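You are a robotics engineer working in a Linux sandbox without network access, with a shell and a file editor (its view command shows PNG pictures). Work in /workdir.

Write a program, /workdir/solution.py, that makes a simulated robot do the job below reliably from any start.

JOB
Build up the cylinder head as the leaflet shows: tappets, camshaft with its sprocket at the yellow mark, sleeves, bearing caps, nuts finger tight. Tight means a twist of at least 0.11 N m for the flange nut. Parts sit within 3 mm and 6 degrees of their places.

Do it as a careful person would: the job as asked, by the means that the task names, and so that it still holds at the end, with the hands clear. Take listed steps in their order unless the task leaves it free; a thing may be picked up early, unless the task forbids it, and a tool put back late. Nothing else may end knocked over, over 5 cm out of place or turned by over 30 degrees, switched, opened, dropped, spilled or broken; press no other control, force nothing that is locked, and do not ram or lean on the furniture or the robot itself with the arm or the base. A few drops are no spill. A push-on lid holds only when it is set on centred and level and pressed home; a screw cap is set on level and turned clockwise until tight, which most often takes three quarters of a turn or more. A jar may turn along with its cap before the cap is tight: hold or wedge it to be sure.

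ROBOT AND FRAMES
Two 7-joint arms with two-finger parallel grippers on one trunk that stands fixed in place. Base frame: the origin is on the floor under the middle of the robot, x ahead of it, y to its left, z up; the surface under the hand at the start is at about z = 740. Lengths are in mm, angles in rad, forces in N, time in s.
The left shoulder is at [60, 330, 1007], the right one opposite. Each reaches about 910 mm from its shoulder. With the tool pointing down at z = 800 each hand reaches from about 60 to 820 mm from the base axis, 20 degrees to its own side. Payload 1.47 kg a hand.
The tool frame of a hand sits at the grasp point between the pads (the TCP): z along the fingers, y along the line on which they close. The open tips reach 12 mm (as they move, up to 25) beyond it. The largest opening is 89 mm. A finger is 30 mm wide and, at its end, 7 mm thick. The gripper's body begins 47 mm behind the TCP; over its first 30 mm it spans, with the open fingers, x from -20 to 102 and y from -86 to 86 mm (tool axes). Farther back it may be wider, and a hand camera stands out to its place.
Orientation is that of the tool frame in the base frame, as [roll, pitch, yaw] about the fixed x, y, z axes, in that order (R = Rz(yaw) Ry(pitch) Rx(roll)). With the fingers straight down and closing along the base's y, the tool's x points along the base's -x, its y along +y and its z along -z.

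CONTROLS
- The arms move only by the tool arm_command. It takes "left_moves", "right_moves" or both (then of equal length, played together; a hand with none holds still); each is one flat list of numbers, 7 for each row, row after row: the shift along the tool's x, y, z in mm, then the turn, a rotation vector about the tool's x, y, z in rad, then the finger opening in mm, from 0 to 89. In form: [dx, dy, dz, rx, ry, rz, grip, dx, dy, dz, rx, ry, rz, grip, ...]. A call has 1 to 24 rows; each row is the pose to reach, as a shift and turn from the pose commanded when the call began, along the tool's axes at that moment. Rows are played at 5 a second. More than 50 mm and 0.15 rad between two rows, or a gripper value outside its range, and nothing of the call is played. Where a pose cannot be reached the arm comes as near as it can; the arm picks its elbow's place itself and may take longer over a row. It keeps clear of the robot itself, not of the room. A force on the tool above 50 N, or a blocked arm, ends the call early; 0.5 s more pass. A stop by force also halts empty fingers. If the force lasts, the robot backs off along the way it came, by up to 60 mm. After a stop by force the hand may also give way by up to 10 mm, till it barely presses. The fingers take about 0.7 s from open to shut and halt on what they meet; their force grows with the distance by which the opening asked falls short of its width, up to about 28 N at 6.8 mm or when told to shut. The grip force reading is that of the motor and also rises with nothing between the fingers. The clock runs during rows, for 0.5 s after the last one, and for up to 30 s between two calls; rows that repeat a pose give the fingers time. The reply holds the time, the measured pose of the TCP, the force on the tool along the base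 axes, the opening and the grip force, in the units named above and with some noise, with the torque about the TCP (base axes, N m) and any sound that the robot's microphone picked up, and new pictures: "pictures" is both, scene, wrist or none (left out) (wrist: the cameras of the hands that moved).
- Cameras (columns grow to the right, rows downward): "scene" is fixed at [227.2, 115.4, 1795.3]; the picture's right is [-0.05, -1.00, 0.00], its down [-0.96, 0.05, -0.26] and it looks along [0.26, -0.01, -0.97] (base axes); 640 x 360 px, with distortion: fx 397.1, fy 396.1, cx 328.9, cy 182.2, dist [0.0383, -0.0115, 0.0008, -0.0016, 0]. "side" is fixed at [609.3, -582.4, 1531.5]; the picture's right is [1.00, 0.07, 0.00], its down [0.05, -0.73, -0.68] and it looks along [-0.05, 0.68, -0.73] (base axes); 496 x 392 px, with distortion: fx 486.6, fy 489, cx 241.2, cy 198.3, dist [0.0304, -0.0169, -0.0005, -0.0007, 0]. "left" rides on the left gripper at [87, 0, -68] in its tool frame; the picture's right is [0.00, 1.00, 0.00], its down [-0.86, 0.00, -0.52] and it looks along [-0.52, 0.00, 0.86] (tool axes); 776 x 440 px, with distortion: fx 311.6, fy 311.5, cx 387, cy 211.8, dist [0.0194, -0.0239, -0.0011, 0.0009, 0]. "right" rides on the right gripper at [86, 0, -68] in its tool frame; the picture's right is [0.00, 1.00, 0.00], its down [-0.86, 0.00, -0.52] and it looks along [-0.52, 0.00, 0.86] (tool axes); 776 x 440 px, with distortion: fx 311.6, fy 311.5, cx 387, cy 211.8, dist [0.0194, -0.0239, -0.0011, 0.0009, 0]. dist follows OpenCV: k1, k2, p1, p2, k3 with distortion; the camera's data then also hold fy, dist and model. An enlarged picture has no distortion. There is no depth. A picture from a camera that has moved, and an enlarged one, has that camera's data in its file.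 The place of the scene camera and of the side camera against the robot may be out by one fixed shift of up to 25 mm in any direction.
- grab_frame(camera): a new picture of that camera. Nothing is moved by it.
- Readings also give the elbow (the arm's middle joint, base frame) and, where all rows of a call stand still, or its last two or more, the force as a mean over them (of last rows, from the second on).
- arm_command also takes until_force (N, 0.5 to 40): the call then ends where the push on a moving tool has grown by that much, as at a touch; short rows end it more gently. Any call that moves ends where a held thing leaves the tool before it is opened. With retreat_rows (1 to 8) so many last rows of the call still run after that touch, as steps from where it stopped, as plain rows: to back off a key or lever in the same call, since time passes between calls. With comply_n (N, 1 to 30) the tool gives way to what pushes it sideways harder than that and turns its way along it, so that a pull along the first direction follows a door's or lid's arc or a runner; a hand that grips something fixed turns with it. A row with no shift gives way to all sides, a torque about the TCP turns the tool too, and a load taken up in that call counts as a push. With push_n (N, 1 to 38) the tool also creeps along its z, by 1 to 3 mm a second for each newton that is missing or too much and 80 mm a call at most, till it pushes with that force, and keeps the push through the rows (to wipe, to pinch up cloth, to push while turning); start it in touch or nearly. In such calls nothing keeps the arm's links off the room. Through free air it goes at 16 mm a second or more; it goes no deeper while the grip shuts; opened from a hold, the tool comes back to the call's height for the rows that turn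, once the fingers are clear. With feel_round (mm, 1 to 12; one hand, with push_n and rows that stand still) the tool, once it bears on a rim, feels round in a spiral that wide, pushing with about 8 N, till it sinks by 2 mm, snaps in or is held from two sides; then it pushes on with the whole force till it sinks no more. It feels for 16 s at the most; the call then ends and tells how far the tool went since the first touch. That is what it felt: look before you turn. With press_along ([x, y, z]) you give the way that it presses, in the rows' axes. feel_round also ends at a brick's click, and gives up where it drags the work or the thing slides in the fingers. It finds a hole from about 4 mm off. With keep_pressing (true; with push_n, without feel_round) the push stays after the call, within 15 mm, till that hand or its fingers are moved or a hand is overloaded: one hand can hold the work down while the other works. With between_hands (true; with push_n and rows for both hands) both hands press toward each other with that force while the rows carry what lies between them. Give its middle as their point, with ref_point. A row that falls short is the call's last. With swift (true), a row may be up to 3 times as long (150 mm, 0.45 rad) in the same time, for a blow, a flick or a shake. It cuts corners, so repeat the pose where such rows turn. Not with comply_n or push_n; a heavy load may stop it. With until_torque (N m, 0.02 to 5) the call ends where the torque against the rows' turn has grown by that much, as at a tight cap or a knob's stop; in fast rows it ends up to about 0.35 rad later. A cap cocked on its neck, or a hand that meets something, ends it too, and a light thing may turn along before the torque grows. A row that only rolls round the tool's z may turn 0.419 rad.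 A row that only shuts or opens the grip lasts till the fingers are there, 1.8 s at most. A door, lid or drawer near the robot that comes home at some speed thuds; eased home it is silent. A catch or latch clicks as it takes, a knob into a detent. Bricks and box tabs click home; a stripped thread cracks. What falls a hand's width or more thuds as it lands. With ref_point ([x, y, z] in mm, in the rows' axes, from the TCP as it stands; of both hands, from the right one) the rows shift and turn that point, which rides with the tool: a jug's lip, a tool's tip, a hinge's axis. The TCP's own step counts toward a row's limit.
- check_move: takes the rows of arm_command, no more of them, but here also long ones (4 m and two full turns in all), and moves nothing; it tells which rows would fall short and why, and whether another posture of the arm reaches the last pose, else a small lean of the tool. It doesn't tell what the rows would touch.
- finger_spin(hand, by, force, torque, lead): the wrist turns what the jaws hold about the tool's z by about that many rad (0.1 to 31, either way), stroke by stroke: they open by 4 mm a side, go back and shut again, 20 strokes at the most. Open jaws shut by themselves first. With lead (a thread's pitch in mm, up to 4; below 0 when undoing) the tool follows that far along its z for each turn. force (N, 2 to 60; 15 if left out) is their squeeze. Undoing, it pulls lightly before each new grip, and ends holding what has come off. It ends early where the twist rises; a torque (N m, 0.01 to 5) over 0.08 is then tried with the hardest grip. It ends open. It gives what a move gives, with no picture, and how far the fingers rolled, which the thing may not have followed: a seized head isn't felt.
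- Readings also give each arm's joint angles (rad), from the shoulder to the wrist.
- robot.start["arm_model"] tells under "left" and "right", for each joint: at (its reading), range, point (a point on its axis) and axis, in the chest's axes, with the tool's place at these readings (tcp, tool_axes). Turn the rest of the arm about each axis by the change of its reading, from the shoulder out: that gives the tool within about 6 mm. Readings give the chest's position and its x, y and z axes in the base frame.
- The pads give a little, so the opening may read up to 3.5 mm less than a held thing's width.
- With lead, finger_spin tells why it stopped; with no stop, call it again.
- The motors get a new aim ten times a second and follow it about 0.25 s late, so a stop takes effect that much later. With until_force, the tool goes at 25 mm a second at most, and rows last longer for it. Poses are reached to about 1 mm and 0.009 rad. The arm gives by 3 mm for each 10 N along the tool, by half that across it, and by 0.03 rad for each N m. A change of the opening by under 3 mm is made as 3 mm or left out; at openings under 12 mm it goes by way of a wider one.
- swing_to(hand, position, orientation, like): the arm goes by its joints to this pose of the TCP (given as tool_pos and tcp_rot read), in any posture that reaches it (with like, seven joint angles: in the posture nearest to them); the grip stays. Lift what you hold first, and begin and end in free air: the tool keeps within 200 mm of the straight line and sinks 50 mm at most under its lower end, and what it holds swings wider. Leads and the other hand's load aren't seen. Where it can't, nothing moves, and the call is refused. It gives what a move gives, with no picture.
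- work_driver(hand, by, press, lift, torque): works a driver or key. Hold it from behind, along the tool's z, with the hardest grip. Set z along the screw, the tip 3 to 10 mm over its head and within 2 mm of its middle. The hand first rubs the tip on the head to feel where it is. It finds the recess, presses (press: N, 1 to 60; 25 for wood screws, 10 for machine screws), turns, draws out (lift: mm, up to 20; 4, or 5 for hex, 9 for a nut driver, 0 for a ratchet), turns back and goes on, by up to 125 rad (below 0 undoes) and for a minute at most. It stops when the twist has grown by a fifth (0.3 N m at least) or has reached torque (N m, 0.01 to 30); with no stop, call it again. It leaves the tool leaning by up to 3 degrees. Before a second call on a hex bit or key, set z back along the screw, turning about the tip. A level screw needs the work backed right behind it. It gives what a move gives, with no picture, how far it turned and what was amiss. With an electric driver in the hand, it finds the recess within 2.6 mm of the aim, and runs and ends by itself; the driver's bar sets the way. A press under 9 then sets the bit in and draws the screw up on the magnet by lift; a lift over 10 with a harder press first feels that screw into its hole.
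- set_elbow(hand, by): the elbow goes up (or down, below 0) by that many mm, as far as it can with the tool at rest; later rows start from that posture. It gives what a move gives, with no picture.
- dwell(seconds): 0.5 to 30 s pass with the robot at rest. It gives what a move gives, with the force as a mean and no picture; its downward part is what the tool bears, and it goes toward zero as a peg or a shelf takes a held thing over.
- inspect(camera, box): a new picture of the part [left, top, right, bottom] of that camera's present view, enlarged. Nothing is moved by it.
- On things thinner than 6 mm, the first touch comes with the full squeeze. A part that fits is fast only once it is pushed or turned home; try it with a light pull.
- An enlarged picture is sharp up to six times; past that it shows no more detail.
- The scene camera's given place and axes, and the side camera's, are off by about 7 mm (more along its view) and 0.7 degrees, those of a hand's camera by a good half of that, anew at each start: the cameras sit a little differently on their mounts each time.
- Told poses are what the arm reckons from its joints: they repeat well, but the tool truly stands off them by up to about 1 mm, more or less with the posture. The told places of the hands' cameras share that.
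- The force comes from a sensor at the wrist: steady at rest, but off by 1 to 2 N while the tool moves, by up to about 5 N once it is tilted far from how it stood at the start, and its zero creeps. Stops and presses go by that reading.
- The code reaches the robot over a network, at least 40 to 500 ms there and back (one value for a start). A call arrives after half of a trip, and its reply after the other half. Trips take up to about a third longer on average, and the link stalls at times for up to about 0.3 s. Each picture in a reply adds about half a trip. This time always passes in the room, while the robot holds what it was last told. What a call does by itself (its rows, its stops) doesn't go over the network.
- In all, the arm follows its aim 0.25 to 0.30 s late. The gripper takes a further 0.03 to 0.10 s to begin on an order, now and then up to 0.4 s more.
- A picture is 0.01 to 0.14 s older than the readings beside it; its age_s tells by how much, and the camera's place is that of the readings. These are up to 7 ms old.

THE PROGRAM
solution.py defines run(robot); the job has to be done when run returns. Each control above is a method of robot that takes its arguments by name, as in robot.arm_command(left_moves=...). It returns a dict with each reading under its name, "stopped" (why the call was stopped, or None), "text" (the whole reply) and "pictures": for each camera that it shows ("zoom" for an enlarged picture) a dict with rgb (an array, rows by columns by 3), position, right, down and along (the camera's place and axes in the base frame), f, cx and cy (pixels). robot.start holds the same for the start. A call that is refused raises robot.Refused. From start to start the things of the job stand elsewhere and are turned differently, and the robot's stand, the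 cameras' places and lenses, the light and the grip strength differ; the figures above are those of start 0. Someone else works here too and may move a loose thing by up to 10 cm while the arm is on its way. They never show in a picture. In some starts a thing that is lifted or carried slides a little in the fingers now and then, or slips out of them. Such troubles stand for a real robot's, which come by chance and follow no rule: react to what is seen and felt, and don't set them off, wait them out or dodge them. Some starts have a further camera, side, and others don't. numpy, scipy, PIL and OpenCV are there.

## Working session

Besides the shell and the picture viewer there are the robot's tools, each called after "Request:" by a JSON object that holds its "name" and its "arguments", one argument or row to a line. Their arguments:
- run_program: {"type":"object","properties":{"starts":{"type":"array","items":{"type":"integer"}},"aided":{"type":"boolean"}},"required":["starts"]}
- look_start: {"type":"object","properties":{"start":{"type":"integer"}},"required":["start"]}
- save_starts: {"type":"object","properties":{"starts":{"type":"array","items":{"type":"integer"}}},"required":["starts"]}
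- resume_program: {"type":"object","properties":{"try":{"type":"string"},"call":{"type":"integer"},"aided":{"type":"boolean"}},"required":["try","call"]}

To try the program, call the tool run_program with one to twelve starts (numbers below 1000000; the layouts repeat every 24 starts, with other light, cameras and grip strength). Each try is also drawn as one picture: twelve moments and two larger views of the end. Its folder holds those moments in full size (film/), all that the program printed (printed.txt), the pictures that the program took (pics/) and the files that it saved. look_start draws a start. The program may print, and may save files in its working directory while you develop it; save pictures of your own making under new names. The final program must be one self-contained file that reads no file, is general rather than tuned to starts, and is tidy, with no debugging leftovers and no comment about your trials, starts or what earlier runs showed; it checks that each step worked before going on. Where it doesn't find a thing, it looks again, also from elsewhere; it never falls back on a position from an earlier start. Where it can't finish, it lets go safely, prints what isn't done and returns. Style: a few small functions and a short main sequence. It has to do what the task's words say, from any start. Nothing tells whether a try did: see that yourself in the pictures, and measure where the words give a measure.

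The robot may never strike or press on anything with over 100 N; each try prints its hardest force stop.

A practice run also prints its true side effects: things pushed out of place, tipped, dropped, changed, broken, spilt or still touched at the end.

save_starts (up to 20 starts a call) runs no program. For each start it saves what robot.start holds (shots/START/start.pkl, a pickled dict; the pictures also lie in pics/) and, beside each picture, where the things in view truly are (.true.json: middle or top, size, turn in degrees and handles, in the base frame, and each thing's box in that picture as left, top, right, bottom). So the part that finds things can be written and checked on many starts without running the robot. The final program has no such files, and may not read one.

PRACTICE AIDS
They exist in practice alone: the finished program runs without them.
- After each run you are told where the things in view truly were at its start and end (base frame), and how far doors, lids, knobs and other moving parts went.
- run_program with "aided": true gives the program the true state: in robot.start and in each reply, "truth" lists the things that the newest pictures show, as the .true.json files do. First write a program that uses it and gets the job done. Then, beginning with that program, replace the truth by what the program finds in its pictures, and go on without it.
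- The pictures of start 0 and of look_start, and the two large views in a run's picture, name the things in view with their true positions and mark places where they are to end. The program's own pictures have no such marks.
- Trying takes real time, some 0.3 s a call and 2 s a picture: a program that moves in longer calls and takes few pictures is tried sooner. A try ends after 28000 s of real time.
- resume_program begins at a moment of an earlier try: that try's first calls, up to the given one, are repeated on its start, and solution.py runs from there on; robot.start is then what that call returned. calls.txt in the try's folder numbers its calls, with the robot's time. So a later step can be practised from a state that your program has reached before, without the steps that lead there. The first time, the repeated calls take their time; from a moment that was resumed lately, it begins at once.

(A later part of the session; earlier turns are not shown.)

```bash
cd /workdir && cat src/f_work.py
```

```text
# ---------------------------------------------------------------- picking and placing

PINCHED = np.array([2, 1, 0.1, 0.005, 0.03, 0.01])    # how far a part can be from where the fingers took it, in tool axes
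SLID = np.array([6, 1, 6, 0.005, 0.15, 0.01])         # the same once it has slid between the pads
ON_BENCH = np.array([2, 2, 1, 0.001, 0.001, 0.004])   # how far the head can be from where an arm reckons it
SEATED = np.array([0.25, 0.25, 5, 0.01, 0.01, 0.03])


def look_at(hand, shape, pose):
    size = norm(np.ptp(shape.edges[:, :3], axis=0))
    return hand.look(shape.middle(pose), min(250, 40 + 1.5 * size))


def holds(plan):
    return plan.hand.grip == 0 and -4 < plan.hand.gap - plan.grasp.width < 1.5


def see_loose(cell, plan):
    """The part's exact pose, seen from just above it. One that was seen from two sides after a fall may be hidden now."""
    hand, part, known = plan.hand, plan.part, list(cell.loose)
    take_stock(hand, cell, Overhead(hand.look(), part.middle, 120))
    if cell.loose != known:
        raise Trouble("a part has been moved")
    cell.loose.remove(part)
    view = look_at(hand, part.shape, part.pose)
    pose, score = locate(view, part.shape, part.pose, 8, blockers=within(120, part.middle, cell.solids()))[0]
    if score > 0.38 and norm(to_twist(inv(part.pose) @ pose)[3:]) < 0.3:
        return pose @ inv(part.pose) @ plan.start
    if part in cell.found:
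        raise Trouble(f"the {part.shape.name} is no longer where it was")
    return plan.start


def pick(cell, plan):
    """Take the part and lift it."""
    hand, grasp, name = plan.hand, plan.grasp, plan.part.shape.name
    hand.grip = grasp.width + grasp.spare
    hand.travel(raised(plan.start @ grasp.pose, 40))
    plan.start = see_loose(cell, plan)
    hand.settle(raised(plan.start @ grasp.pose, 25))
    if hand.feel(plan.start @ grasp.pose):
        raise Trouble(f"the fingers met something above the {name}")
    hand.set_grip(0)
    if hand.gap > 8 and plan.on_bench:   # a part that is only laid aside may turn in the closing fingers
        plan.grasp = replace(grasp, width=hand.gap)
    if not holds(plan):
        raise Trouble(f"the fingers missed the {name}")
    plan.held = inv(hand.pose) @ plan.start
    hand.move(raised(hand.aim, 20), step=7.0)


def carry(cell, plan, goal):
    """Bring the tool to this pose, keeping the held part low where the arm can."""
    hand, way = plan.hand, plan_way(cell, plan, goal)
    if all(hand.comfort(step) > -2 for step in way):
        hand.move(*way, goal, step=20.0)
    else:
        hand.travel(goal, 20.0)


def see_held(plan):
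    """Measure how the part sits in the fingers now."""
    hand, shape = plan.hand, plan.part.shape
    view = look_at(hand, shape, hand.pose @ plan.held)
    guess, pads = hand.pose @ plan.held, hand.pose @ frame(z=20)
    still, still_score = refine(view, shape, guess, PINCHED, 1.5, axes=pads)
    slid, slid_score = refine(view, shape, refine(view, shape, guess, SLID, 4.0, axes=pads)[0], SLID, 1.0, axes=pads)
    pose, score = (slid, slid_score) if slid_score > still_score + 0.1 and apart(slid, still) > 1.5 else (still, still_score)
    if score < 0.38 or not holds(plan):
        raise Trouble(f"the {shape.name} is not in the fingers as it was taken")
    plan.held = inv(hand.pose) @ pose


def see_head(cell, hand, view, blockers):
    """The head's pose in this picture, which takes out the arm's and the camera's own errors."""
    pose, score = refine(view, HEAD, hand.head, ON_BENCH, 2.0, cell.built(hand.head) + blockers)
    return pose if score > 0.4 else hand.head


def lower(plan):
    """Lower the part onto its seat until it may be let go; tells whether it went that far."""
    hand, release = plan.hand, plan.home[2, 3] + plan.drop
    hand.feel(raised(plan.home, plan.drop))
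    if hand.pose[2, 3] > release + 1.5 and holds(plan):
        hand.feel_round()
    DEBUG("home", (hand.pose - plan.home)[:3, 3], "tool axes", to_twist(inv(plan.home) @ hand.pose)[:3])
    if hand.pose[2, 3] < release - 1.5:
        hand.move(raised(hand.aim, release - hand.aim[2, 3]), step=5.0)
    return hand.pose[2, 3] < release + 1.5 and holds(plan)


def insert(cell, plan):
    """Line the part up over its seat and bring it on."""
    hand, shape = plan.hand, plan.part.shape
    seat, entry = inv(cell.head) @ plan.goal, HANDLING[shape].entry
    plan.home = hand.head @ seat @ inv(plan.held)
    carry(cell, plan, raised(plan.home, entry + 10))
    for _ in range(3):
        see_held(plan)
        head = see_head(cell, hand, hand.look(apply(plan.goal, [0, 0, entry]), 220), shape.placed(hand.pose @ plan.held))
        plan.home = head @ seat @ inv(plan.held)
        hand.settle(raised(plan.home, entry + 3))
        if start_thread(plan) if shape is NUT else lower(plan):
            return
        above = raised(plan.home, entry + 10)
        hand.move(raised(hand.aim, (above - hand.aim)[2, 3]), above, step=7.0)
    raise Trouble(f"the {shape.name} does not go onto its seat")


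def let_go(plan):
    plan.hand.set_grip(plan.grasp.width + 7)
    plan.hand.move(raised(plan.hand.aim, 45), step=10.0)


def take_anew(cell, plan, height):
    """Grip the part again where it stands this high above its seat."""
    cell.clear_for(plan.hand).grip = plan.grasp.width + 9
    plan.hand.travel(raised(plan.home, height + 25))
    plan.hand.feel(raised(plan.home, height))
    plan.hand.set_grip(0)


def set_down(cell, plan):
    """Put the part down at its goal on the bench if it is still held, and open the fingers."""
    try:
        if plan.held is not None and holds(plan):
            tool = plan.goal @ inv(plan.held)
            carry(cell, plan, raised(tool, 25))
            for force in 3.0, 5.0, 7.0:
                if plan.hand.pose[2, 3] > tool[2, 3] + 7:
                    plan.hand.feel(raised(tool, -8), force, 1.5)
    except Trouble:
        if holds(plan):
            raise
    let_go(plan)


def see_seated(cell, seat, likeness=0.45):
    """How far the part stands above its seat, as seen from here or else from either side; infinite if it is not there."""
    hand, shape = cell.at_work, seat.shape
    for side in 0, -120, 120:
        if side:
            hand, poses = vantage(cell, [apply(cell.head, [seat.pose[0, 3] + side, -30, 330])], 0.54)
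            hand.travel(poses[0])
        view = hand.look(apply(hand.head @ seat.pose, [0, 0, shape.face]), 250 if shape is CAMSHAFT else 150)
        head = see_head(cell, hand, view, shape.placed(hand.head @ seat.pose))
        blockers = HEAD.placed(head) + cell.built(head)
        guesses = [head @ seat.pose @ frame(z=z, yaw=turn) for z in (0, 4, 8, 14) for turn in (NUT.turns if shape is NUT else [0])]
        pose, score = max((refine(view, shape, guess, SEATED, 1.5, blockers) for guess in guesses), key=lambda fit: fit[1])
        if score > likeness:
            return (pose - head @ seat.pose)[2, 3]
    return np.inf


def press_home(cell, seat):
    """Press on the part with the finger tips. Gives how far it is then felt or seen to stand above its seat."""
    hand, grasp = plan_press(cell, seat)
    cell.clear_for(hand).grip = 2 * grasp.width
    hand.travel(raised(hand.head @ grasp.pose, 35))
    view = hand.look(apply(hand.head @ seat.pose, [0, 0, 0]), 220)
    tool = see_head(cell, hand, view, seat.shape.placed(hand.head @ seat.pose)) @ grasp.pose
    hand.settle(raised(tool, 25))
    hand.feel(raised(tool, 9))
    hand.set_grip(grasp.width)
    hand.feel(raised(tool, -1))
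    for force in 22, 28, 33, 38:
        hand.bear_down(force, tool[2, 3] - 3)
        felt = (hand.pose - tool)[2, 3]
        if felt < 0.8 or hand.gap > grasp.width + 1.7:
            break
    DEBUG("PRESSED", felt.round(1), hand.side, np.degrees(angles_of(tool)).round())
    hand.play(line(hand.aim, hand.pose, 6.0))
    hand.set_grip(2 * grasp.width)
    hand.move(raised(hand.aim, 40), step=10.0)
    return max(felt, see_seated(cell, seat))


# ---------------------------------------------------------------- turning a nut

PITCH = 1.25
TIGHT = 0.12   # N m beyond what the free thread takes


class Turning:
    """A hand on a nut that is on its stud. Angles count clockwise from where a stroke begins."""

    def __init__(self, plan):
        self.hand, self.grasp = plan.hand, inv(plan.held)
        self.nut = raised(plan.home @ plan.held, (self.hand.aim - plan.home)[2, 3])
        self.angle = heading(plan.home) - heading(self.hand.aim)

    def path(self, angle, push=0.0):
        angles = np.linspace(self.angle, angle, 2 + int(abs(angle - self.angle) / 0.135))[1:]
        return [raised(self.nut, -push - PITCH * a / (2 * np.pi)) @ frame(yaw=-a) @ self.grasp for a in angles]

    def turn(self, by, push=0.0, **options):
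        """Turn on, at most to the end of the stroke; tells whether that was stopped."""
        if self.angle > STROKE - 0.03:
            self.grip_anew()
        stopped = self.hand.play(self.path(min(STROKE, self.angle + by), push), **options)
        self.angle = -heading(inv(self.nut) @ self.hand.aim @ inv(self.grasp))
        DEBUG("turn", "a %.1f" % np.degrees(self.angle), (self.hand.pose @ inv(self.grasp))[:3, 3], self.nut[:3, 3], "tw %.2f" % self.twist(), self.hand.reading("wrist_force"), self.hand.gap, self.hand.reading("finger_force"), stopped)
        return stopped

    def grip_anew(self):
        """Open, go back by one flat and shut again."""
        self.nut = raised(self.nut, -PITCH / 6)
        back = self.path(0.0)
        stopped = self.hand.play([self.hand.aim] + back + back[-1:] * 2, [22.0] * (len(back) + 2) + [0.0])
        self.angle = 0.0
        if stopped or not 10 < self.hand.gap < 15.5:
            raise Trouble("the fingers lost the nut")

    def twist(self):
        """The torque on the tool about the stud."""
        lever = (self.hand.pose - self.nut)[:3, 3] / 1000
        return self.hand.reading("torque")[2] + np.cross(lever, self.hand.reading("wrist_force"))[2]


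def start_thread(plan):
    """Set the nut on its stud and turn it by one flat; tells whether it then holds against a light pull."""
    hand = plan.hand
    if not hand.feel(raised(plan.home, 1), 4.0, 1.5):
        return False
    Turning(plan).turn(STROKE, push=3.0)
    resting = raised(hand.aim, 2.5)
    hand.play([resting] * 2)
    load = hand.reading("wrist_force")[2]
    hand.play([raised(resting, 4.5)] * 3)
    load -= hand.reading("wrist_force")[2]
    DEBUG("pull", load, (hand.pose - resting)[:3, 3])
    if load > 2:
        hand.play([resting] * 2)
    return load > 2


def screw_down(plan):
    """Run the started nut down and tighten it; tells whether the twist was reached."""
    hand, turning, free = plan.hand, Turning(plan), [(0.0, 13.0)] * 3
    for _ in range(55):
        snug = turning.turn(STROKE, until_torque=0.15)
        twist, gap = np.median(free, axis=0)
        free.append((turning.twist(), hand.gap))
        if snug or turning.twist() > twist + 0.08:
            twists = []
            for _ in range(5):
                turning.turn(np.radians(4))
                twists.append(turning.twist() - twist)
            DEBUG("TIGHT?", len(free), np.array(twists), "free", twist, gap, hand.gap)
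            if np.mean(twists[2:]) > TIGHT or hand.gap > gap + 0.9:
                return np.mean(twists[2:]) > TIGHT
    return False


def tighten(cell, seat, plan):
    """Screw the nut down; where the fingers lose it, take it anew. Gives how far it is then seen to stand above its seat."""
    for _ in range(4):
        if not holds(plan):
            take_anew(cell, plan, min(see_seated(cell, seat), HANDLING[NUT].entry))
        try:
            tight = screw_down(plan)
        except Trouble:
            tight = False
        let_go(plan)
        if tight:
            return see_seated(cell, seat)
    raise Trouble("the nut does not get tight")


# ---------------------------------------------------------------- one part from the bench to its seat

def fetch(cell, seat):
    """Bring a part onto the seat; after a step that failed, look about and begin again."""
    for _ in range(14):
        plan = choose(cell, seat)
        cell.clear_for(plan.hand).park()
        try:
            pick(cell, plan)
            if not plan.on_bench:
                insert(cell, plan)
                return plan
        except Trouble:
            plan.goal = plan.start
            plan.hand.shunned.append(plan.hand.aim)
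        slipped = plan.home is not None and not holds(plan) and norm((plan.hand.pose - plan.home)[:2, 3]) < 40
        set_down(cell, plan)
        if slipped and see_seated(cell, seat, 0.58) < HANDLING[seat.shape].entry + 2:
            return plan
        search_for(cell, plan.part.shape, [plan.part.shape.middle(plan.goal)])
    raise Trouble(f"no {seat.shape.name} could be brought onto its seat")


def mount(cell, seat):
    plan = fetch(cell, seat)
    if seat.shape is NUT:
        height = tighten(cell, seat, plan)
    else:
        let_go(plan)
        height = np.inf if seat.shape is SLEEVE else see_seated(cell, seat)
    for _ in range(3):
        if 4 < height < 30 and seat.shape is CAP:
            take_anew(cell, plan, height)
            plan.hand.feel_round()
            let_go(plan)
            height = see_seated(cell, seat)
        if height > 1.8 and HANDLING[seat.shape].presses:
            height = press_home(cell, seat)
    if height > 3:
        raise Trouble(f"the {seat.shape.name} is not home")
    cell.mounted.append(seat)
```

```bash
cd /workdir && cat src/g_main.py src/c_hand.py
```

```text
# ---------------------------------------------------------------- the job

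def get_ready(cell):
    for hand in cell.hands:
        hand.swing_to_rest()
    cell.head = find_head(cell.hands[1])
    for hand in cell.hands[::-1]:
        calibrate(cell.clear_for(hand), cell.head)
    cell.head = cell.hands[0].head


def withdraw(hand):
    """Put down what is still held, right below, and take the hand away."""
    if hand.gap > hand.grip + 3:
        hand.feel(raised(hand.aim, BENCH + 20 - hand.aim[2, 3]), 4.0)
    hand.set_grip(hand.gap + 7)
    hand.park()


def run(robot):
    cell = Cell(robot)
    try:
        get_ready(cell)
        survey(cell)
        for seat in SEATS:
            mount(cell, seat)
            if seat.shape is CAMSHAFT:
                survey(cell)
    except Trouble as trouble:
        print(f"Stopped: {trouble}. Not done:", ", ".join(seat.shape.name for seat in SEATS[len(cell.mounted):]))
    for hand in cell.hands:
        try:
            withdraw(hand)
        except Trouble as trouble:
            print(f"The {hand.side} hand is not clear: {trouble}")

# ---------------------------------------------------------------- the arms

CLEAR, CRUISE = 918.0, 955.0   # TCP heights at which the fingers, and all that they may hold, are above the studs


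def attitude(yaw, lean=0.0, roll=0.0):
    """Fingers down with the camera towards `yaw`, tips swung that way by `lean` and sideways by `roll`."""
    return frame(yaw=yaw, pitch=-lean, roll=np.pi + roll)


def angles_of(pose):
    """A tool's roll, pitch and yaw, counted from fingers straight down."""
    return np.array([np.arctan2(-pose[2, 1], -pose[2, 2]), np.arcsin(-pose[2, 0]), heading(pose)])


def line(start, goal, step):
    """Poses at most `step` apart on the straight way to `goal`."""
    turn = angles_of(goal) - angles_of(start)
    count = 1 + int(max(apart(start, goal) / step, norm(turn) / 0.13))
    return [frame(*start[:3, 3] + share * (goal - start)[:3, 3], *(angles_of(start) + share * turn)[::-1]) @ attitude(0)
            for share in np.arange(1, count + 1) / count]


class Hand:
    """One arm with its gripper and camera."""

    def __init__(self, robot, side):
        self.robot, self.side = robot, side
        self.note(robot.start)
        self.outward = 1 if side == "left" else -1
        self.shoulder = np.array(robot.start["chest position"]) + [60, 330 * self.outward, 0]
        self.grip = 89.0   # `aim` and `grip` are what the arm and the fingers were last told, `pose` and `gap` what they read
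        self.correction = np.eye(4)
        self.lens = View(robot.start["pictures"][side], self.correction)
        self.mount = inv(self.pose) @ self.lens.told
        self.rest = frame(300, 400 * self.outward, 1120) @ attitude(0)
        self.head, self.shunned = None, []   # the head as this arm reckons it, and poses at which a step failed

    def reading(self, name):
        return np.array(self.reply[f"{self.side}_{name}"])

    def note(self, reply):
        self.reply = reply
        self.aim = self.pose = frame(*self.reading("tool_pos"), *self.reading("tcp_rot")[::-1])
        self.gap = float(self.reading("finger_gap"))

    def order(self, control, **arguments):
        try:
            self.note(control(**arguments))
        except self.robot.Refused as refusal:
            raise Trouble(f"the {self.side} arm refused: {refusal}") from refusal

    def bearing(self, pose):
        return np.arctan2(*(pose[:3, 3] - self.shoulder)[1::-1])

    def comfort(self, pose):
        """Room left (as mm) before the arm is stretched, folded up, against the trunk, straight in the wrist or wound up."""
        axis = pose[:3, 2]
        flange = pose[:3, 3] - 247 * axis - self.shoulder
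        outward = unit(flange - axis * (flange @ axis))
        wrist = flange - 76 * outward
        span, level = norm(wrist), norm(wrist[:2])
        slope = np.arctan2(wrist[2], level) - np.arccos(np.clip((span ** 2 + 34700) / (702.4 * span), -1, 1)) - 0.22
        forearm = np.r_[np.cos(slope) * wrist[:2] / level, np.sin(slope)]
        yaw = heading(pose)
        return min(644 - span, level - 200, flange[0] - 120, 150 * (forearm @ outward - 0.3), 500 * (-0.45 - axis[2]),
                   100 * (2.5 - max(abs(yaw), abs(yaw - self.bearing(pose)))))

    def within_reach(self, pose):
        """The pose, moved towards or away from the shoulder as far as the arm needs."""
        way = np.r_[unit((pose[:3, 3] - self.shoulder)[:2]), 0]
        shifted = [frame(*way * by) @ pose for by in sorted(range(-300, 301, 5), key=abs)]
        return next((p for p in shifted if self.comfort(p) > 5), pose)

    def play(self, poses, grips=None, **options):
        """One row for each pose; tells whether the call was stopped."""
        back, grips = inv(self.aim), grips or [self.grip] * len(poses)
        rows = [float(v) for pose, grip in zip(poses, grips) for v in (*to_twist(back @ pose), grip)]
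        self.order(self.robot.arm_command, **{f"{self.side}_moves": rows}, **options)
        stopped = self.reply["stopped"] is not None
        self.aim, self.grip = self.pose if stopped or "push_n" in options else poses[-1], grips[-1]
        return stopped

    def move(self, *goals, step=45.0):
        """Go straight from pose to pose through free air."""
        path = [pose for start, goal in zip((self.aim, *goals), goals) for pose in line(start, goal, step)]
        for first in range(0, len(path), 24):
            if self.play(path[first:first + 24]):
                raise Trouble(f"the {self.side} arm was {self.reply['stopped']}")
        lag = to_twist(inv(self.aim) @ self.pose)
        self.aim = self.aim @ from_twist(lag if norm(lag[:3]) > 1.5 else 0.35 * lag)

    def feel(self, goal, force=6.0, step=2.5):
        """Go slowly to the pose; tells whether something was met on the way."""
        path = line(self.aim, goal, step)
        return any(self.play(path[first:first + 24], until_force=force) for first in range(0, len(path), 24))

    def feel_round(self):
        """Circle under a light push until what is held sinks into its seat."""
        self.play([self.aim] * 2, push_n=10.0, feel_round=3.0, press_along=(-self.aim[2, :3]).tolist())

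    def bear_down(self, force, floor):
        """Push straight down in small steps, easing off any side load, but no lower than `floor`."""
        for _ in range(20):
            load = self.reading("wrist_force")
            step = frame(*0.25 * load[:2], -min(4.0, 0.6 * (force - load[2]) + 0.5))
            if load[2] > force - 1 or self.pose[2, 3] < floor or self.play([step @ self.aim] * 2):
                return

    def set_grip(self, gap):
        self.play([self.aim], [np.clip(gap, 0.0, 89.0)])

    def settle(self, goal):
        """Go to the pose and take out what the arm falls short by."""
        for allowed in 2, 2, 3:
            self.move(goal, step=20.0)
            if apart(self.pose, goal) > 0.9:
                self.play([goal] * 2)
            if apart(self.pose, goal) < allowed:
                return
        raise Trouble(f"the {self.side} arm fell short")

    def way_up(self, pose):
        clear = raised(pose, max(0.0, CLEAR - pose[2, 3]))
        return [clear, self.within_reach(raised(clear, max(0.0, CRUISE - clear[2, 3])))]

    def travel(self, goal, step=45.0):
        """Go up, across and down to the pose."""
        self.move(*self.way_up(self.pose), *self.way_up(goal)[::-1], goal, step=step)

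    def swing_to_rest(self):
        """Take a fresh posture, elbow up and wrist unwound; where there is no way to it, try from farther out."""
        swivel = -self.outward * float(self.bearing(self.rest))
        for _ in range(3):
            with suppress(Trouble):
                return self.order(self.robot.swing_to, hand=self.side, position=self.rest[:3, 3].tolist(),
                                  orientation=[np.pi, 0.0, 0.0], like=[swivel, -0.7, 0.0, 2.2, 0.0, 1.6, swivel])
            with suppress(Trouble):
                self.move(frame(80) @ self.aim)
                self.order(self.robot.set_elbow, hand=self.side, by=150.0)

    def park(self):
        if apart(self.pose, self.rest) > 10:
            self.travel(self.rest)
            self.swing_to_rest()

    def look(self, at=None, width=None):
        """A picture, enlarged to about `width` mm around the point `at` if that is given."""
        if at is None:
            picture = self.robot.grab_frame(camera=self.side)["pictures"][self.side]
        else:
            self.lens.pose = self.pose @ self.mount @ self.correction
            size = self.lens.size
            half = size * np.clip(width / self.lens.pixel_size(at) / size[0], 1 / 6, 0.9) / 2
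            centre = np.clip(self.lens.project([at])[0], half, size - half)
            box = [int(v) for v in (*(centre - half), *(centre + half))]
            picture = self.robot.inspect(camera=self.side, box=box)["pictures"]["zoom"]
        view = View(picture, self.correction)
        self.pose = view.told @ inv(self.mount)
        view.fingers = [solid.moved(self.pose) for solid in finger_solids(self.gap)]
        return view

    def camera_over(self, point, height, yaw=0.0, lean=0.54):
        """The tool pose, within reach, that has the camera `height` above the point."""
        turned = attitude(yaw, lean)
        return self.within_reach(frame(*point + [0, 0, height] - (turned @ self.mount)[:3, 3]) @ turned)


# ---------------------------------------------------------------- finding the head

def fit_head(hand, guess, play):
    """The head's pose as one enlarged picture shows it; `play` is how far off the guess may be."""
    view = hand.look(apply(guess, [0, 0, 100]), 360)
    starts = [pose for by in (-8, 0, 8) for pose in search(view, HEAD, raised(guess, by), play, np.radians([-2, -1, 0, 1, 2]))]
    fits = [refine(view, HEAD, refine(view, HEAD, pose, FREE, 3.0)[0], FREE) for pose in starts]
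    return view, *max(fits + [(guess, 0.0)], key=lambda fit: fit[1])


def find_head(hand):
    for x, y in (520, 40), (400, 40), (560, 200), (400, 200):
        hand.move(hand.camera_over(np.array([x, y * hand.outward, BENCH]), 470))
        view = hand.look()
        for pose in search(view, HEAD, frame(x + 60, 0, BENCH, -QUARTER), 330, np.radians(np.arange(-30, 31, 2)), count=3):
            pose = search(view, HEAD, pose, 30, np.radians([-2, -1, 0, 1, 2]))[0]
            _, pose, score = fit_head(hand, pose, 20)
            if score > 0.5:
                return frame(*pose[:2, 3], BENCH, heading(pose))
    raise Trouble("the cylinder head was not found")


def calibrate(hand, guess):
    """See the head from several sides; find where it stands and how the camera really sits on the hand."""
    sightings = []
    for turn, lean, ahead in (0.0, 0.1, 60), (-1.1, 0.5, 0), (0.0, 0.7, -40), (1.1, 0.5, 0):
        yaw = hand.bearing(guess) * 0.7 + turn
        hand.move(hand.camera_over(apply(guess, [0, ahead, 0]), 370, yaw, lean))
        view, pose, score = fit_head(hand, guess, 20)
        if score > 0.5:
            points = HEAD.visible(pose, view.eye, view.fingers)[0][::5]
            points = points[view.inside(view.project(points))]
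            sightings.append((view, apply(inv(pose), points), view.project(points), view.pixel_size(pose[:3, 3])))
    if len(sightings) < 3:
        raise Trouble(f"the {hand.side} camera did not see the head well")

    def misfit(values):
        head, correction = guess @ frame(*values[:4]), from_twist(values[4:])
        errors = [(view.project(apply(head, points), view.told @ correction) - pixels).ravel() * size / np.sqrt(len(points))
                  for view, points, pixels, size in sightings]
        return np.concatenate(errors + [[(head[2, 3] - BENCH) * 0.3], values[4:7] * 0.03, values[7:] * 20])

    values = least_squares(misfit, np.zeros(10), x_scale=[1, 1, 1, 0.01, 1, 1, 1, 0.01, 0.01, 0.01]).x
    hand.head, hand.correction = guess @ frame(*values[:4]), from_twist(values[4:])
```

```bash
cd /workdir && cat src/e_plan.py
```

```text
# ---------------------------------------------------------------- choosing how to hold a part

LEANS = np.radians([-22, -12, 0, 8, 15, 20, 25, 30, 35, 41])
FINELY = np.radians(np.arange(0, 360, 5))
STROKE = np.pi / 3   # a nut is turned on by one flat at a time


@dataclass
class Grasp:
    pose: np.ndarray   # of the tool, in the part's frame
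    width: float
    cost: float
    spare: float = 11.0   # how much wider the fingers are on their way down


@dataclass
class Handling:
    """How a kind of part is held, and how it goes onto its seat."""
    grasps: list
    pick_turns: list     # turns about the upright that leave the part the same
    seat_turns: list     # the same for its seat
    entry: float         # height above the seat at which it first meets the head
    drops: list          # heights above the seat at which it may be let go
    presses: list        # ways to set the finger tips on its top


def pinch(width, height, along, lean, yaw=0.0, cost=0.0):
    """The grasp that has the point `along` the edge of the finger tips at `height` on the part's axis."""
    return Grasp(frame(z=height) @ attitude(yaw, lean) @ frame(-along, 0, -tip_length(width)), width, cost + 12 * abs(lean - 0.15))


def pinches(width, height, along, yaws=(0.0,), cost=0.0):
    """Such grasps at every lean; the more the tool leans, the more `along` counts."""
    return [pinch(width, height, along * np.clip(lean / 0.3, -1, 1), lean, yaw, cost) for yaw in yaws for lean in LEANS]


def tappet_grasps(width):
    return pinches(width, 17, -3) + pinches(width, 18, 8, cost=3) + pinches(width, 17, -9, cost=3) + pinches(width, 21, 8, cost=12)


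def nut_grasps():
    """Just above the flange; the more the tool leans, the nearer to the pads' lower corner."""
    return [pinch(13, 4.3 + min(6, 15 - abs(along)) * abs(np.sin(lean)), along, lean)
            for lean, along in zip(LEANS, -13 * np.tanh(LEANS / 0.35))]


def lobe_grasps():
    """Across the lobe that is nearest to the camshaft's balance point, leaning round the shaft."""
    grasps, lobe = [], lobe_outline(0, np.radians(26))[:, :3]
    for yaw, lean in itertools.product((0, np.pi), LEANS):
        tool = frame(18, roll=lean) @ attitude(yaw)
        across = lobe @ tool[:3, 1]
        width = np.ptp(across)
        grasps.append(Grasp(tool @ frame(0, across.min() + width / 2, 14 - tip_length(width)), width, 12 * abs(lean - 0.15)))
    return grasps


def presses(height, width=0, alongs=(-13,)):
    """With the lowest corner of the shut fingers, or with their edges on both sides of a stud."""
    return [pinch(width, height, along, lean, cost=80 * lean) for lean in LEANS[LEANS >= 0] for along in alongs]


HANDLING = {
    SMALL_TAPPET: Handling(tappet_grasps(28), ALL_ROUND, FINELY, 20, [2, 5, 8, 10], presses(28)),
    LARGE_TAPPET: Handling(tappet_grasps(33), ALL_ROUND, FINELY, 20, [2, 5, 8, 10], presses(28)),
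    CAMSHAFT: Handling(lobe_grasps(), [0], [0], 16, [0], []),
    SLEEVE: Handling(pinches(12, 7, -8), ALL_ROUND, ALL_ROUND, 35, [8, 12, 16, 20], presses(16, 9, (-7, 0, 7))),
    CAP: Handling(pinches(19.7, 14.5, 8, (QUARTER, -QUARTER)) + pinches(71.7, 8, -4, (0, np.pi), 15),
                  [0], [0], 30, [0, 2, 3.5], presses(20)),
    NUT: Handling(nut_grasps(), np.arange(6) * STROKE, ALL_ROUND, 8, [0], []),
}


@lru_cache
def gripper_points(shut, wide):
    """Points on the fingers, as they sweep between two openings, and on the rest of the gripper."""
    fingers = [solid.skin(4.5) for solid in finger_solids(shut)[::4] + finger_solids(wide)]
    return np.vstack(fingers), np.vstack([solid.skin(10.0) for solid in body_solids(wide)])


def unmapped(cell, pose):
    """What lies farther out than the work and this pose: the leaflet slopes up behind, other things stand to the right."""
    x, y, _ = apply(inv(cell.head), pose[:3, 3])
    return [block(-900, 900, 0, 500, -500, 0).moved(cell.head @ frame(y=max(90, y + 25), roll=1.0)),
            block(max(300, x + 40), 900, 0, 500, 0, 200).moved(cell.head)]


def crowding_near(cell, pose):
    """A function that gives the cost of a tool pose near `pose`: infinite where the gripper would touch."""
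    beyond, solids = distance_to(unmapped(cell, pose)), cell.solids()
    close, near = (distance_to(within(reach, pose[:3, 3], solids)) for reach in (75, 150))

    def crowding(tool, shut, wide):
        fingers, body = (apply(tool, points) for points in gripper_points(shut, wide))
        room = close(fingers).min() - 1
        room = min(room, near(body).min() - 4) if room > -0.7 else room
        return np.inf if room <= -0.7 else 15 * np.exp(-room / 2) + 40 * (room < 0) + max(0, -beyond(body).min())

    return crowding


def strain(hand, tool):
    """A cost for working at this pose and coming down to it from above; infinite out of reach."""
    comfort = min(hand.comfort(tool), hand.comfort(raised(tool, CLEAR - tool[2, 3]))) if tool[2, 2] < -0.45 else -1
    twist = abs(heading(tool) - hand.bearing(tool))
    failures = sum(apart(pose, tool) < 60 and norm((pose - tool)[:3, :3]) < 0.5 for pose in hand.shunned)
    return np.inf if comfort < 0 else 20 * np.exp(-comfort / 15) + twist ** 2 + 60 * (1 + tool[2, 2]) ** 2 + 10 * failures


def cheapest(options, extra):
    """Of (cost, choice) pairs, the one that is cheapest with the slowly computed `extra(choice)` added."""
    best = np.inf, None
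    for cost, choice in sorted(options, key=lambda option: option[0]):
        if cost < best[0]:
            more, result = extra(choice)
            if cost + more < best[0]:
                best = cost + more, result
    return best


@dataclass
class Plan:
    hand: Hand
    part: Part
    grasp: Grasp
    start: np.ndarray   # the part's pose, turned so that the grasp fits it
    goal: np.ndarray    # the same where it is to go
    drop: float
    held: np.ndarray = None   # the part's pose in the tool's frame, once it is taken
    home: np.ndarray = None   # the tool's pose that has the part on its seat, once it is on the way there

    @property
    def on_bench(self):
        return self.goal[2, 3] < BENCH + 40


def plan_move(cell, part, goal, handling):
    """The easiest way to carry the part to the pose `goal` in one grasp, as (cost, plan)."""
    sweep = np.linspace(0, -STROKE, 4) if part.shape is NUT and goal[2, 3] > BENCH + 40 else [0]
    here, there = (crowding_near(cell.without(part), pose) for pose in (part.pose, goal))

    def picking(hand, grasp):
        starts = [part.pose @ frame(yaw=turn) for turn in handling.pick_turns]
        return cheapest([(strain(hand, start @ grasp.pose), start) for start in starts],
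                        lambda start: (here(start @ grasp.pose, grasp.width + 1, grasp.width + grasp.spare), start))

    def letting_go(grasp, seat):
        return cheapest([(drop / 2, drop) for drop in handling.drops], lambda drop: (max(
            there(raised(spun(seat, turn), drop) @ grasp.pose, grasp.width + 1, grasp.width + 7) for turn in sweep), (seat, drop)))

    def placing(hand, grasp):
        seats = [spun(goal, turn, part.shape.middle(goal)) for turn in handling.seat_turns]
        return cheapest([(max(strain(hand, spun(seat, turn) @ grasp.pose) for turn in sweep), seat) for seat in seats],
                        lambda seat: letting_go(grasp, seat))

    def carrying(choice):
        first, start = picking(*choice)
        second, end = placing(*choice) if start is not None else (np.inf, None)
        return first + second, end and Plan(choice[0], part, choice[1], start, *end)

    return cheapest([(grasp.cost, (hand, grasp)) for hand in cell.hands for grasp in handling.grasps], carrying)


def free_places(cell, part):
    """A roomy place before each end of the head. They lie between places where parts stood, and so on the bench."""
    places = np.array([[*(a.pose + b.pose)[:2, 3] / 2, BENCH] for a, b in itertools.combinations(cell.found, 2)])
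    x, y, _ = apply(inv(cell.head), places).T
    costs = 0.1 * abs(x) + 0.4 * abs(y + 170) - np.minimum(distance_to(cell.without(part).solids())(places + [0, 0, 10]), 70)
    return [places[np.argmin(costs + 1000 * (x * side < 0))] for side in (-1, 1)]


def plan_stopover(cell, part, goal):
    """The easiest first leg by way of a free place on the bench, where the part can be taken anew, as (cost, plan)."""
    handling = HANDLING[part.shape]
    turns = (0, -1, 1) if part.shape is CAP else (0,)
    stops = [frame(*place, heading(goal) + turn) for place in free_places(cell, part) for turn in turns]
    return cheapest([(plan_move(cell.without(part), Part(part.shape, stop), goal, handling)[0], stop) for stop in stops],
                    lambda stop: plan_move(cell, part, stop, replace(handling, drops=[0])))


@lru_cache
def all_grasps(shape, spare=11.0, slants=(0, QUARTER)):
    """From all sides, closing across the part, along its axis or at slants between; a nut is taken by its flange."""
    bites = [(0, 10), (-8, 7), (8, 7), (-9.5, 5.5), (9.5, 5.5), (0, 4.5), (-11, 4), (11, 4), (0, 1.5),
             (-16, 4), (16, 4), (0, -3)]   # the last three need flat ends
    grasps = []
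    for axes in [frame(roll=slant) for slant in slants] + [frame(yaw=QUARTER)] * (shape is CAP):
        across, ends = shape.edges[:, :3] @ axes[:3, 1], axes[2, 1] > 0.99
        middle = frame(z=1.5 if shape is NUT and axes[2, 1] == 0 else shape.face / 2) @ axes
        for lean, yaw in itertools.product(np.radians(range(-3, 357, 15)), (0, np.pi)):
            for rank, (along, depth) in enumerate(bites if ends else bites[:-3]):
                pose = middle @ attitude(yaw, lean) @ frame(-along, 0, depth - tip_length(np.ptp(across)))
                grasps.append(Grasp(pose, np.ptp(across), 3.0 * rank, spare))
    return grasps


def plan_laying(cell, part, grasps, goals, turns=ALL_ROUND[::2], drops=(0, 4, 8, 12)):
    """The easiest way to lay the part down at one of the (cost, pose) goals, as (cost, plan)."""
    spins = [0] if part.shape is CAP else np.arctan2(part.pose[2, 1], part.pose[2, 0]) + ALL_ROUND[::2]
    return cheapest([(cost + apart(goal, part.pose) / 20, goal) for cost, goal in goals], lambda goal: plan_move(
        cell, part, goal, Handling([grasp for grasp in grasps if (goal @ grasp.pose)[2, 2] < -0.5], spins, turns, 0, drops, [])))


def plan_standing(cell, part, places):
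    """The same for setting it down so nearly upright that it rocks onto its foot. A sleeve stands on either end."""
    tilt, ends = 0.65 if part.shape is NUT else 0.4, (0, np.pi) if part.shape is SLEEVE else (0,)
    goals = [(8 * abs(way), part.shape.laid(frame(pitch=end + way * tilt), place))
             for way, end, place in itertools.product((0, 1, -1), ends, places)]
    grasps = all_grasps(part.shape, slants=(0,)) + (HANDLING[part.shape].grasps if part.upright else [])
    return plan_laying(cell, part, grasps, goals, drops=(0, 3, 6))


def plan_sidelong(cell, part, places):
    """The same for laying it on its side where it can be stood up next."""
    shape, goals = part.shape, []
    for place, turn, way in itertools.product(places, ALL_ROUND[::6], (1, -1) if shape is CAP else (1,)):
        level, steep = (shape.laid(frame(yaw=turn, pitch=way * tilt), place) for tilt in (1.8 if shape is NUT else QUARTER, 1.95))
        cost, _ = plan_standing(cell.without(part), Part(shape, level), [place])
        goals += [(cost, level), (cost + 8, steep)]
    return plan_laying(cell, part, all_grasps(shape), goals, [0])


def plan_righting(cell, part):
    """Stand a fallen or hemmed-in part up on a free place, else lay it there on its side, else bring it there as it lies."""
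    places = free_places(cell, part)
    cramped = all_grasps(part.shape, 5.0, tuple(np.radians(range(-72, 91, 18))))
    return (plan_standing(cell, part, places)[1] or plan_sidelong(cell, part, places)[1]
            or plan_laying(cell, part, cramped, [(0, part.shape.laid(part.pose, place)) for place in places])[1])


def plan_clearing(cell, goal):
    """Move away a part that would be hard to get at under or behind the camshaft's sprocket."""
    overhang, later = distance_to(CAMSHAFT.placed(goal)), copy(cell)
    later.mounted = SEATS
    for part in (part for part in cell.loose if part.shape is not CAMSHAFT):
        room = overhang(np.array([[*part.middle[:2], goal[2, 3]]]))[0]
        if room < 60 or room < 160 and plan_move(later, part, part.pose, HANDLING[part.shape])[0] > 80:
            plan = plan_stopover(cell, part, part.pose)[1]
            if plan and apart(plan.goal, part.pose) > 60:
                return plan


def choose(cell, seat):
    """The next move that brings a part to this seat or nearer to it."""
    search_for(cell, seat.shape)
    goal, parts = cell.head @ seat.pose, [part for part in cell.loose if part.shape is seat.shape]
    strays = [part for part in parts if not part.upright or part.pose[2, 3] > BENCH + 40]
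    plan = plan_righting(cell, strays[0]) if strays else plan_clearing(cell, goal) if seat.shape is CAMSHAFT else None
    parts = [part for part in parts if part.upright]
    if parts and not plan:
        cost, plan = cheapest([(apart(part.pose, goal) / 50, part) for part in parts],
                              lambda part: plan_move(cell, part, goal, HANDLING[seat.shape]))
        if cost > 60 and seat.shape is not CAMSHAFT:
            _, plan = cheapest([(cost, None)] + [(15, part) for part in parts],
                               lambda part: plan_stopover(cell, part, goal) if part else (0, plan))
            plan = plan or plan_righting(cell, parts[0])
    if not plan:
        raise Trouble(f"no {seat.shape.name} was found where it can be taken")
    return plan


def plan_way(cell, plan, goal):
    """The straight way to the tool pose `goal`, rising no more than the held part and the gripper need to pass."""
    width, start = plan.grasp.width, plan.hand.aim
    points = np.vstack([*gripper_points(width, width), *(solid.skin(6.0) for solid in plan.part.shape.placed(plan.held))])
    room = distance_to(cell.solids() + unmapped(cell, plan.start) + [post(3000, 0, BENCH + 28)])
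    way, height = [], min(start[2, 3], goal[2, 3])
    for pose in [start] + line(start, goal, 14.0):
        while height < CRUISE and room(apply(raised(pose, height - pose[2, 3]), points)).min() < 8:
            height += 4
        way[-1:] = [raised(step, height - step[2, 3]) for step in way[-1:] + [pose]]
    return way


def plan_press(cell, seat):
    """The easiest way to set the finger tips on the seated part: a hand, and a grasp in the head's frame."""
    crowding = crowding_near(cell, cell.head @ seat.pose)
    grasps = [Grasp(seat.pose @ frame(yaw=turn) @ press.pose, press.width, press.cost)
              for press in HANDLING[seat.shape].presses for turn in ALL_ROUND]
    options = [(grasp.cost + strain(hand, cell.head @ grasp.pose), (hand, grasp)) for hand in cell.hands for grasp in grasps]
    choice = cheapest(options, lambda c: (crowding(cell.head @ c[1].pose, c[1].width * 1.4, c[1].width * 2), c))[1]
    if not choice:
        raise Trouble(f"the {seat.shape.name} cannot be pressed home")
    return choice
```

```bash
cd /workdir && cat w/lg.py; python3 w/lg.py 037_start30 215 304 all | cut -c1-220
```

```text
#!/usr/bin/env python3
# lg.py run first last [all]
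import sys,re
a,b=int(sys.argv[2]),int(sys.argv[3]);full=len(sys.argv)>4;last=set()
for l in open(f'/workdir/runs/{sys.argv[1]}/log.txt'):
    m=re.match(r'\[(\d+)\]',l);n=int(m[1]) if m else n
    if 'STOCK' in l:
        now=set(eval(l[l.find('STOCK')+6:]));l=f'[{n}] STOCK +{sorted(now-last)} -{sorted(last-now)}';last=now
    if a<=n<=b and (full or not re.search('  fit|turn a|  play',l)):print(l.rstrip()[:210])
[216] PICK sleeve right at [453.75 183.73] [-0. -8. 50.] -> [-50. -26.] [-0. -8.  2.] drop 8 comfort 48 46 t 865
[218] STOCK +[] -[]
[219]   fit see_loose sleeve d [ 0.01 -0.04  0.    0.    0.    0.  ] score 0.95
[219]   fit see_loose sleeve d [-0.68 -0.21  0.    0.    0.    0.  ] score 0.95
[221]   play settle r 2 err [ 0.58 -0.39  0.61] z 797.8 F [ 0.   0.1 -0.4] T [-0.01  0.    0.01] gap 23.2
[222]   play <genexpr> r 11 err [ 0.38 -0.39 -0.69] z 771.5 F [0.  0.4 0.3] T [-0.06 -0.01  0.01] gap 23.2
[227]   fit see_held sleeve d [ 0.3   0.3   0.01  0.04 -0.05  0.02] score 0.83
[227]   fit see_held sleeve d [ 0.1   0.31  0.23  0.05 -0.    0.02] score 0.83
[227]   fit see_held sleeve d [ 0.   -0.01 -0.    0.03  0.05  0.02] score 0.75
[228]   fit see_head head d [ 0.4   0.37 -0.28  0.   -0.01 -0.02] score 0.78
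[230]   play <genexpr> r 12 err [ 0.19  0.17 -0.44] z 883.8 F [0.  0.1 0.2] T [-0.02 -0.02  0.01] gap 12.0
[230] home [0.19 0.17 7.56] tool axes [ 1.26 -0.14 -7.46]
[230] INSERTED joints [ 0.32  0.81  0.38  1.18 -0.39  1.1   0.7 ]
[236]   fit see_head head d [-0.    0.1  -0.44  0.03 -0.01  0.03] score 0.81
[238]   play settle l 2 err [ 0.15 -0.01 -1.05] z 909.5 F [-0.3 -0.2  0. ] T [ 0.04 -0.04 -0.01] gap 17.7
[239]   play <genexpr> l 7 err [-0.35  0.39 -0.95] z 893.6 F [-0.5 -0.3  0. ] T [ 0.04 -0.06 -0.01] gap 17.7
[241]   play <genexpr> l 5 err [-0.15 -0.01  6.35] z 890.9 F [-0.3  0.   0.9] T [ 0.02  0.   -0.01] gap 9.7 stopped in row 5 (left hand): the force on the tool changed by as much as w
[242]   play bear_down l 2 err [ 0.27 -0.1   3.9 ] z 890.8 F [-1.7  0.9  5.1] T [ 0.02  0.01 -0.02] gap 9.7
[243]   play bear_down l 2 err [ 0.7  -0.33  7.7 ] z 890.6 F [-3.9  1.5 10.2] T [ 0.02  0.03 -0.02] gap 9.7
[244]   play bear_down l 2 err [ 1.57 -0.6  11.6 ] z 890.5 F [-3.7  1.2 14.6] T [ 0.02 -0.01 -0.01] gap 9.7
[245]   play bear_down l 2 err [ 2.3 -1.  15.5] z 890.4 F [-4.6  2.4 19.4] T [ 0.04 -0.03 -0.02] gap 9.7
[246]   play bear_down l 2 err [ 3.55 -1.6  17.96] z 890.8 F [-2.3  1.7 21.5] T [ 0.04 -0.11 -0.03] gap 7.6
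[247]   play bear_down l 2 err [ 4.02 -2.03 21.86] z 890.7 F [-4.   1.8 25.5] T [ 0.07 -0.09 -0.01] gap 7.6
[248]   play bear_down l 2 err [ 4.92 -2.38 23.86] z 890.7 F [-2.   0.7 26.7] T [ 0.03 -0.14 -0.01] gap 7.6
[249]   play bear_down l 2 err [ 5.42 -2.55 25.14] z 890.7 F [-2.6  1.1 28. ] T [ 0.04 -0.14 -0.01] gap 7.6
[250]   play bear_down l 2 err [ 5.97 -2.83 28.54] z 890.6 F [-3.7  2.8 32.9] T [ 0.06 -0.13  0.  ] gap 7.6
[251]   play bear_down l 2 err [ 6.8  -3.43 32.  ] z 890.5 F [-4.8  3.2 36.6] T [ 0.03 -0.14  0.  ] gap 7.6
[252]   play bear_down l 2 err [ 7.9  -4.23 33.34] z 890.5 F [-2.2  1.6 36.8] T [ 0.03 -0.19  0.  ] gap 7.6
[253]   play bear_down l 2 err [ 8.45 -4.53 34.46] z 890.4 F [-0.1  0.7 38.2] T [ 0.   -0.25  0.  ] gap 7.6
[253] PRESSED 4.9 left [  0.  -0. -28.]
[254]   play press_home l 6 err [0.  0.  0.2] z 890.6 F [-0.3  0.   2.1] T [ 0.06 -0.03  0.  ] gap 7.6
[257]   fit see_head head d [-0.    0.06 -0.51  0.04  0.    0.02] score 0.90
[257]   fit see_seated sleeve d [ 0.11 -0.05  0.23  0.07  0.13  0.  ] score 0.45
[257]   fit see_seated sleeve d [ 0.22 -0.08 -0.03  0.2   0.2  -0.  ] score 0.89
[257]   fit see_seated sleeve d [ 0.05 -0.03 -2.58  0.08  0.18 -0.  ] score 0.66
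[257]   fit see_seated sleeve d [ 0.1  -0.05 -1.41  0.    0.04 -0.  ] score 0.40
[257] SEATED 3.97
[259]   fit see_head head d [ 0.33  0.05 -0.41  0.03 -0.01  0.04] score 0.83
[261]   play <genexpr> l 7 err [-0.01  0.43  0.02] z 894.6 F [-0.2 -0.1  0.1] T [0.02 0.   0.  ] gap 17.7
[263]   play <genexpr> l 5 err [ 0.39 -0.07  6.72] z 891.3 F [-0.4 -0.1  0.8] T [ 0.02 -0.02 -0.01] gap 9.2 stopped in row 5 (left hand): the force on the tool changed by as much as w
[264]   play bear_down l 2 err [ 0.4  -0.18  3.8 ] z 891.1 F [-2.2  1.1  5.3] T [ 0.05 -0.02  0.  ] gap 9.2
[265]   play bear_down l 2 err [ 0.85 -0.35  7.7 ] z 891.0 F [-1.6  0.9  9.2] T [ 0.06 -0.03  0.  ] gap 9.2
[266]   play bear_down l 2 err [ 1.25 -0.48 11.6 ] z 890.9 F [-4.4  2.4 14.4] T [0.1  0.01 0.  ] gap 9.2
[267]   play bear_down l 2 err [ 2.35 -0.88 15.2 ] z 890.5 F [-4.2  2.8 18.8] T [ 0.06 -0.01  0.  ] gap 9.7
[268]   play bear_down l 2 err [ 3.3  -1.48 17.62] z 890.5 F [-2.1  1.5 20.4] T [ 0.03 -0.09 -0.01] gap 9.7
[269]   play bear_down l 2 err [ 3.72 -1.85 18.98] z 890.4 F [-2.8  1.9 21.9] T [ 0.03 -0.07  0.  ] gap 9.7
[270]   play bear_down l 2 err [ 4.32 -2.13 22.78] z 890.2 F [-2.6  2.1 25.9] T [ 0.03 -0.09  0.  ] gap 10.3
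[271]   play bear_down l 2 err [ 4.77 -2.65 24.64] z 890.3 F [-2.3  1.3 27.6] T [-0.02 -0.11  0.  ] gap 8.7
[272]   play bear_down l 2 err [ 5.35 -2.98 28.28] z 890.2 F [-5.4  2.8 33.1] T [ 0.02 -0.06  0.01] gap 8.5
[273]   play bear_down l 2 err [ 6.5  -3.68 31.92] z 890.4 F [-4.6  2.4 36.1] T [ 0.01 -0.1   0.01] gap 8.5
[274]   play bear_down l 2 err [ 7.55 -4.18 33.46] z 890.3 F [-3.   1.8 37.9] T [-0.01 -0.16  0.  ] gap 8.5
[274] PRESSED 4.7 left [  0.  -0. -28.]
[275]   play press_home l 6 err [-0.2 -0.1  0.5] z 890.8 F [-1.  -0.1  2.4] T [ 0.05  0.02 -0.01] gap 7.6
[278]   fit see_head head d [ 0.17 -0.07 -0.35  0.04  0.    0.03] score 0.91
[278]   fit see_seated sleeve d [-0.   -0.    0.25  0.05  0.06  0.  ] score 0.54
[278]   fit see_seated sleeve d [ 0.21 -0.09 -0.05  0.25  0.22 -0.  ] score 0.94
[278]   fit see_seated sleeve d [ 0.05 -0.03 -2.51  0.03  0.18 -0.  ] score 0.73
[278]   fit see_seated sleeve d [ 0.02 -0.01 -0.77 -0.01 -0.1  -0.  ] score 0.39
[278] SEATED 3.95
[280]   fit see_head head d [ 0.14  0.11 -0.37  0.02 -0.01  0.03] score 0.81
[282]   play settle l 2 err [-0.39 -0.07 -0.72] z 909.9 F [-0.2 -0.3  0. ] T [ 0.05 -0.02 -0.01] gap 17.7
[283]   play <genexpr> l 7 err [ 0.11 -0.37 -0.22] z 894.4 F [ 0.  -0.1 -0.2] T [ 0.02  0.01 -0.02] gap 17.7
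[285]   play <genexpr> l 5 err [ 0.11 -0.67  6.58] z 891.2 F [-0.1 -0.1  0.7] T [ 0.04 -0.01 -0.01] gap 9.2 stopped in row 5 (left hand): the force on the tool changed by as much as w
[286]   play bear_down l 2 err [ 0.23 -0.07  3.9 ] z 891.1 F [-1.8  0.8  4.9] T [ 0.07  0.   -0.01] gap 9.2
[287]   play bear_down l 2 err [ 0.58 -0.18  7.8 ] z 891.0 F [-2.1  1.2  9.5] T [ 0.07  0.   -0.01] gap 9.2
[288]   play bear_down l 2 err [ 1.1  -0.48 11.7 ] z 890.9 F [-4.9  2.9 14.8] T [ 0.11  0.04 -0.01] gap 9.2
[289]   play bear_down l 2 err [ 2.12 -1.1  15.5 ] z 890.7 F [-4.1  2.9 19.1] T [ 0.05 -0.01 -0.01] gap 9.2
[290]   play bear_down l 2 err [ 3.45 -1.43 17.54] z 890.5 F [-2.5  2.1 20.7] T [ 0.03 -0.07 -0.01] gap 9.2
[291]   play bear_down l 2 err [ 4.08 -1.85 18.72] z 890.4 F [-1.6  1.2 21.3] T [-0.02 -0.09 -0.01] gap 9.9
[292]   play bear_down l 2 err [ 4.38 -2.05 22.62] z 890.3 F [-4.5  2.9 26.4] T [ 0.01 -0.06 -0.01] gap 10.3
[293]   play bear_down l 2 err [ 5.4  -2.68 24.08] z 890.3 F [-1.9  1.4 26.5] T [-0.02 -0.12  0.  ] gap 10.3
[294]   play bear_down l 2 err [ 5.77 -3.03 25.38] z 890.2 F [-0.2  0.6 28.5] T [-0.05 -0.17  0.  ] gap 10.3
[295]   play bear_down l 2 err [ 5.92 -2.98 28.68] z 890.3 F [-2.2  1.6 32.1] T [ 0.01 -0.11  0.  ] gap 8.5
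[296]   play bear_down l 2 err [ 6.37 -3.38 32.68] z 890.3 F [-5.4  3.5 37.5] T [ 0.01 -0.08  0.01] gap 8.5
[296] PRESSED 4.7 left [  0.  -0. -28.]
[297]   play press_home l 6 err [0.1 0.  0.4] z 890.7 F [-0.5  0.2  2.4] T [ 0.08 -0.01 -0.02] gap 8.1
[300]   fit see_head head d [-0.12  0.11 -0.37  0.04  0.    0.03] score 0.88
[300]   fit see_seated sleeve d [-0.   -0.01  0.21  0.04  0.04  0.  ] score 0.52
[300]   fit see_seated sleeve d [ 0.15 -0.05  0.02  0.23  0.24 -0.  ] score 0.87
[300]   fit see_seated sleeve d [ 0.04 -0.02 -2.51  0.05  0.21  0.  ] score 0.68
[300]   fit see_seated sleeve d [ 0.11 -0.05 -0.84  0.04  0.11 -0.  ] score 0.33
[300] SEATED 4.02
[300] TROUBLE in mount the sleeve is not home
```

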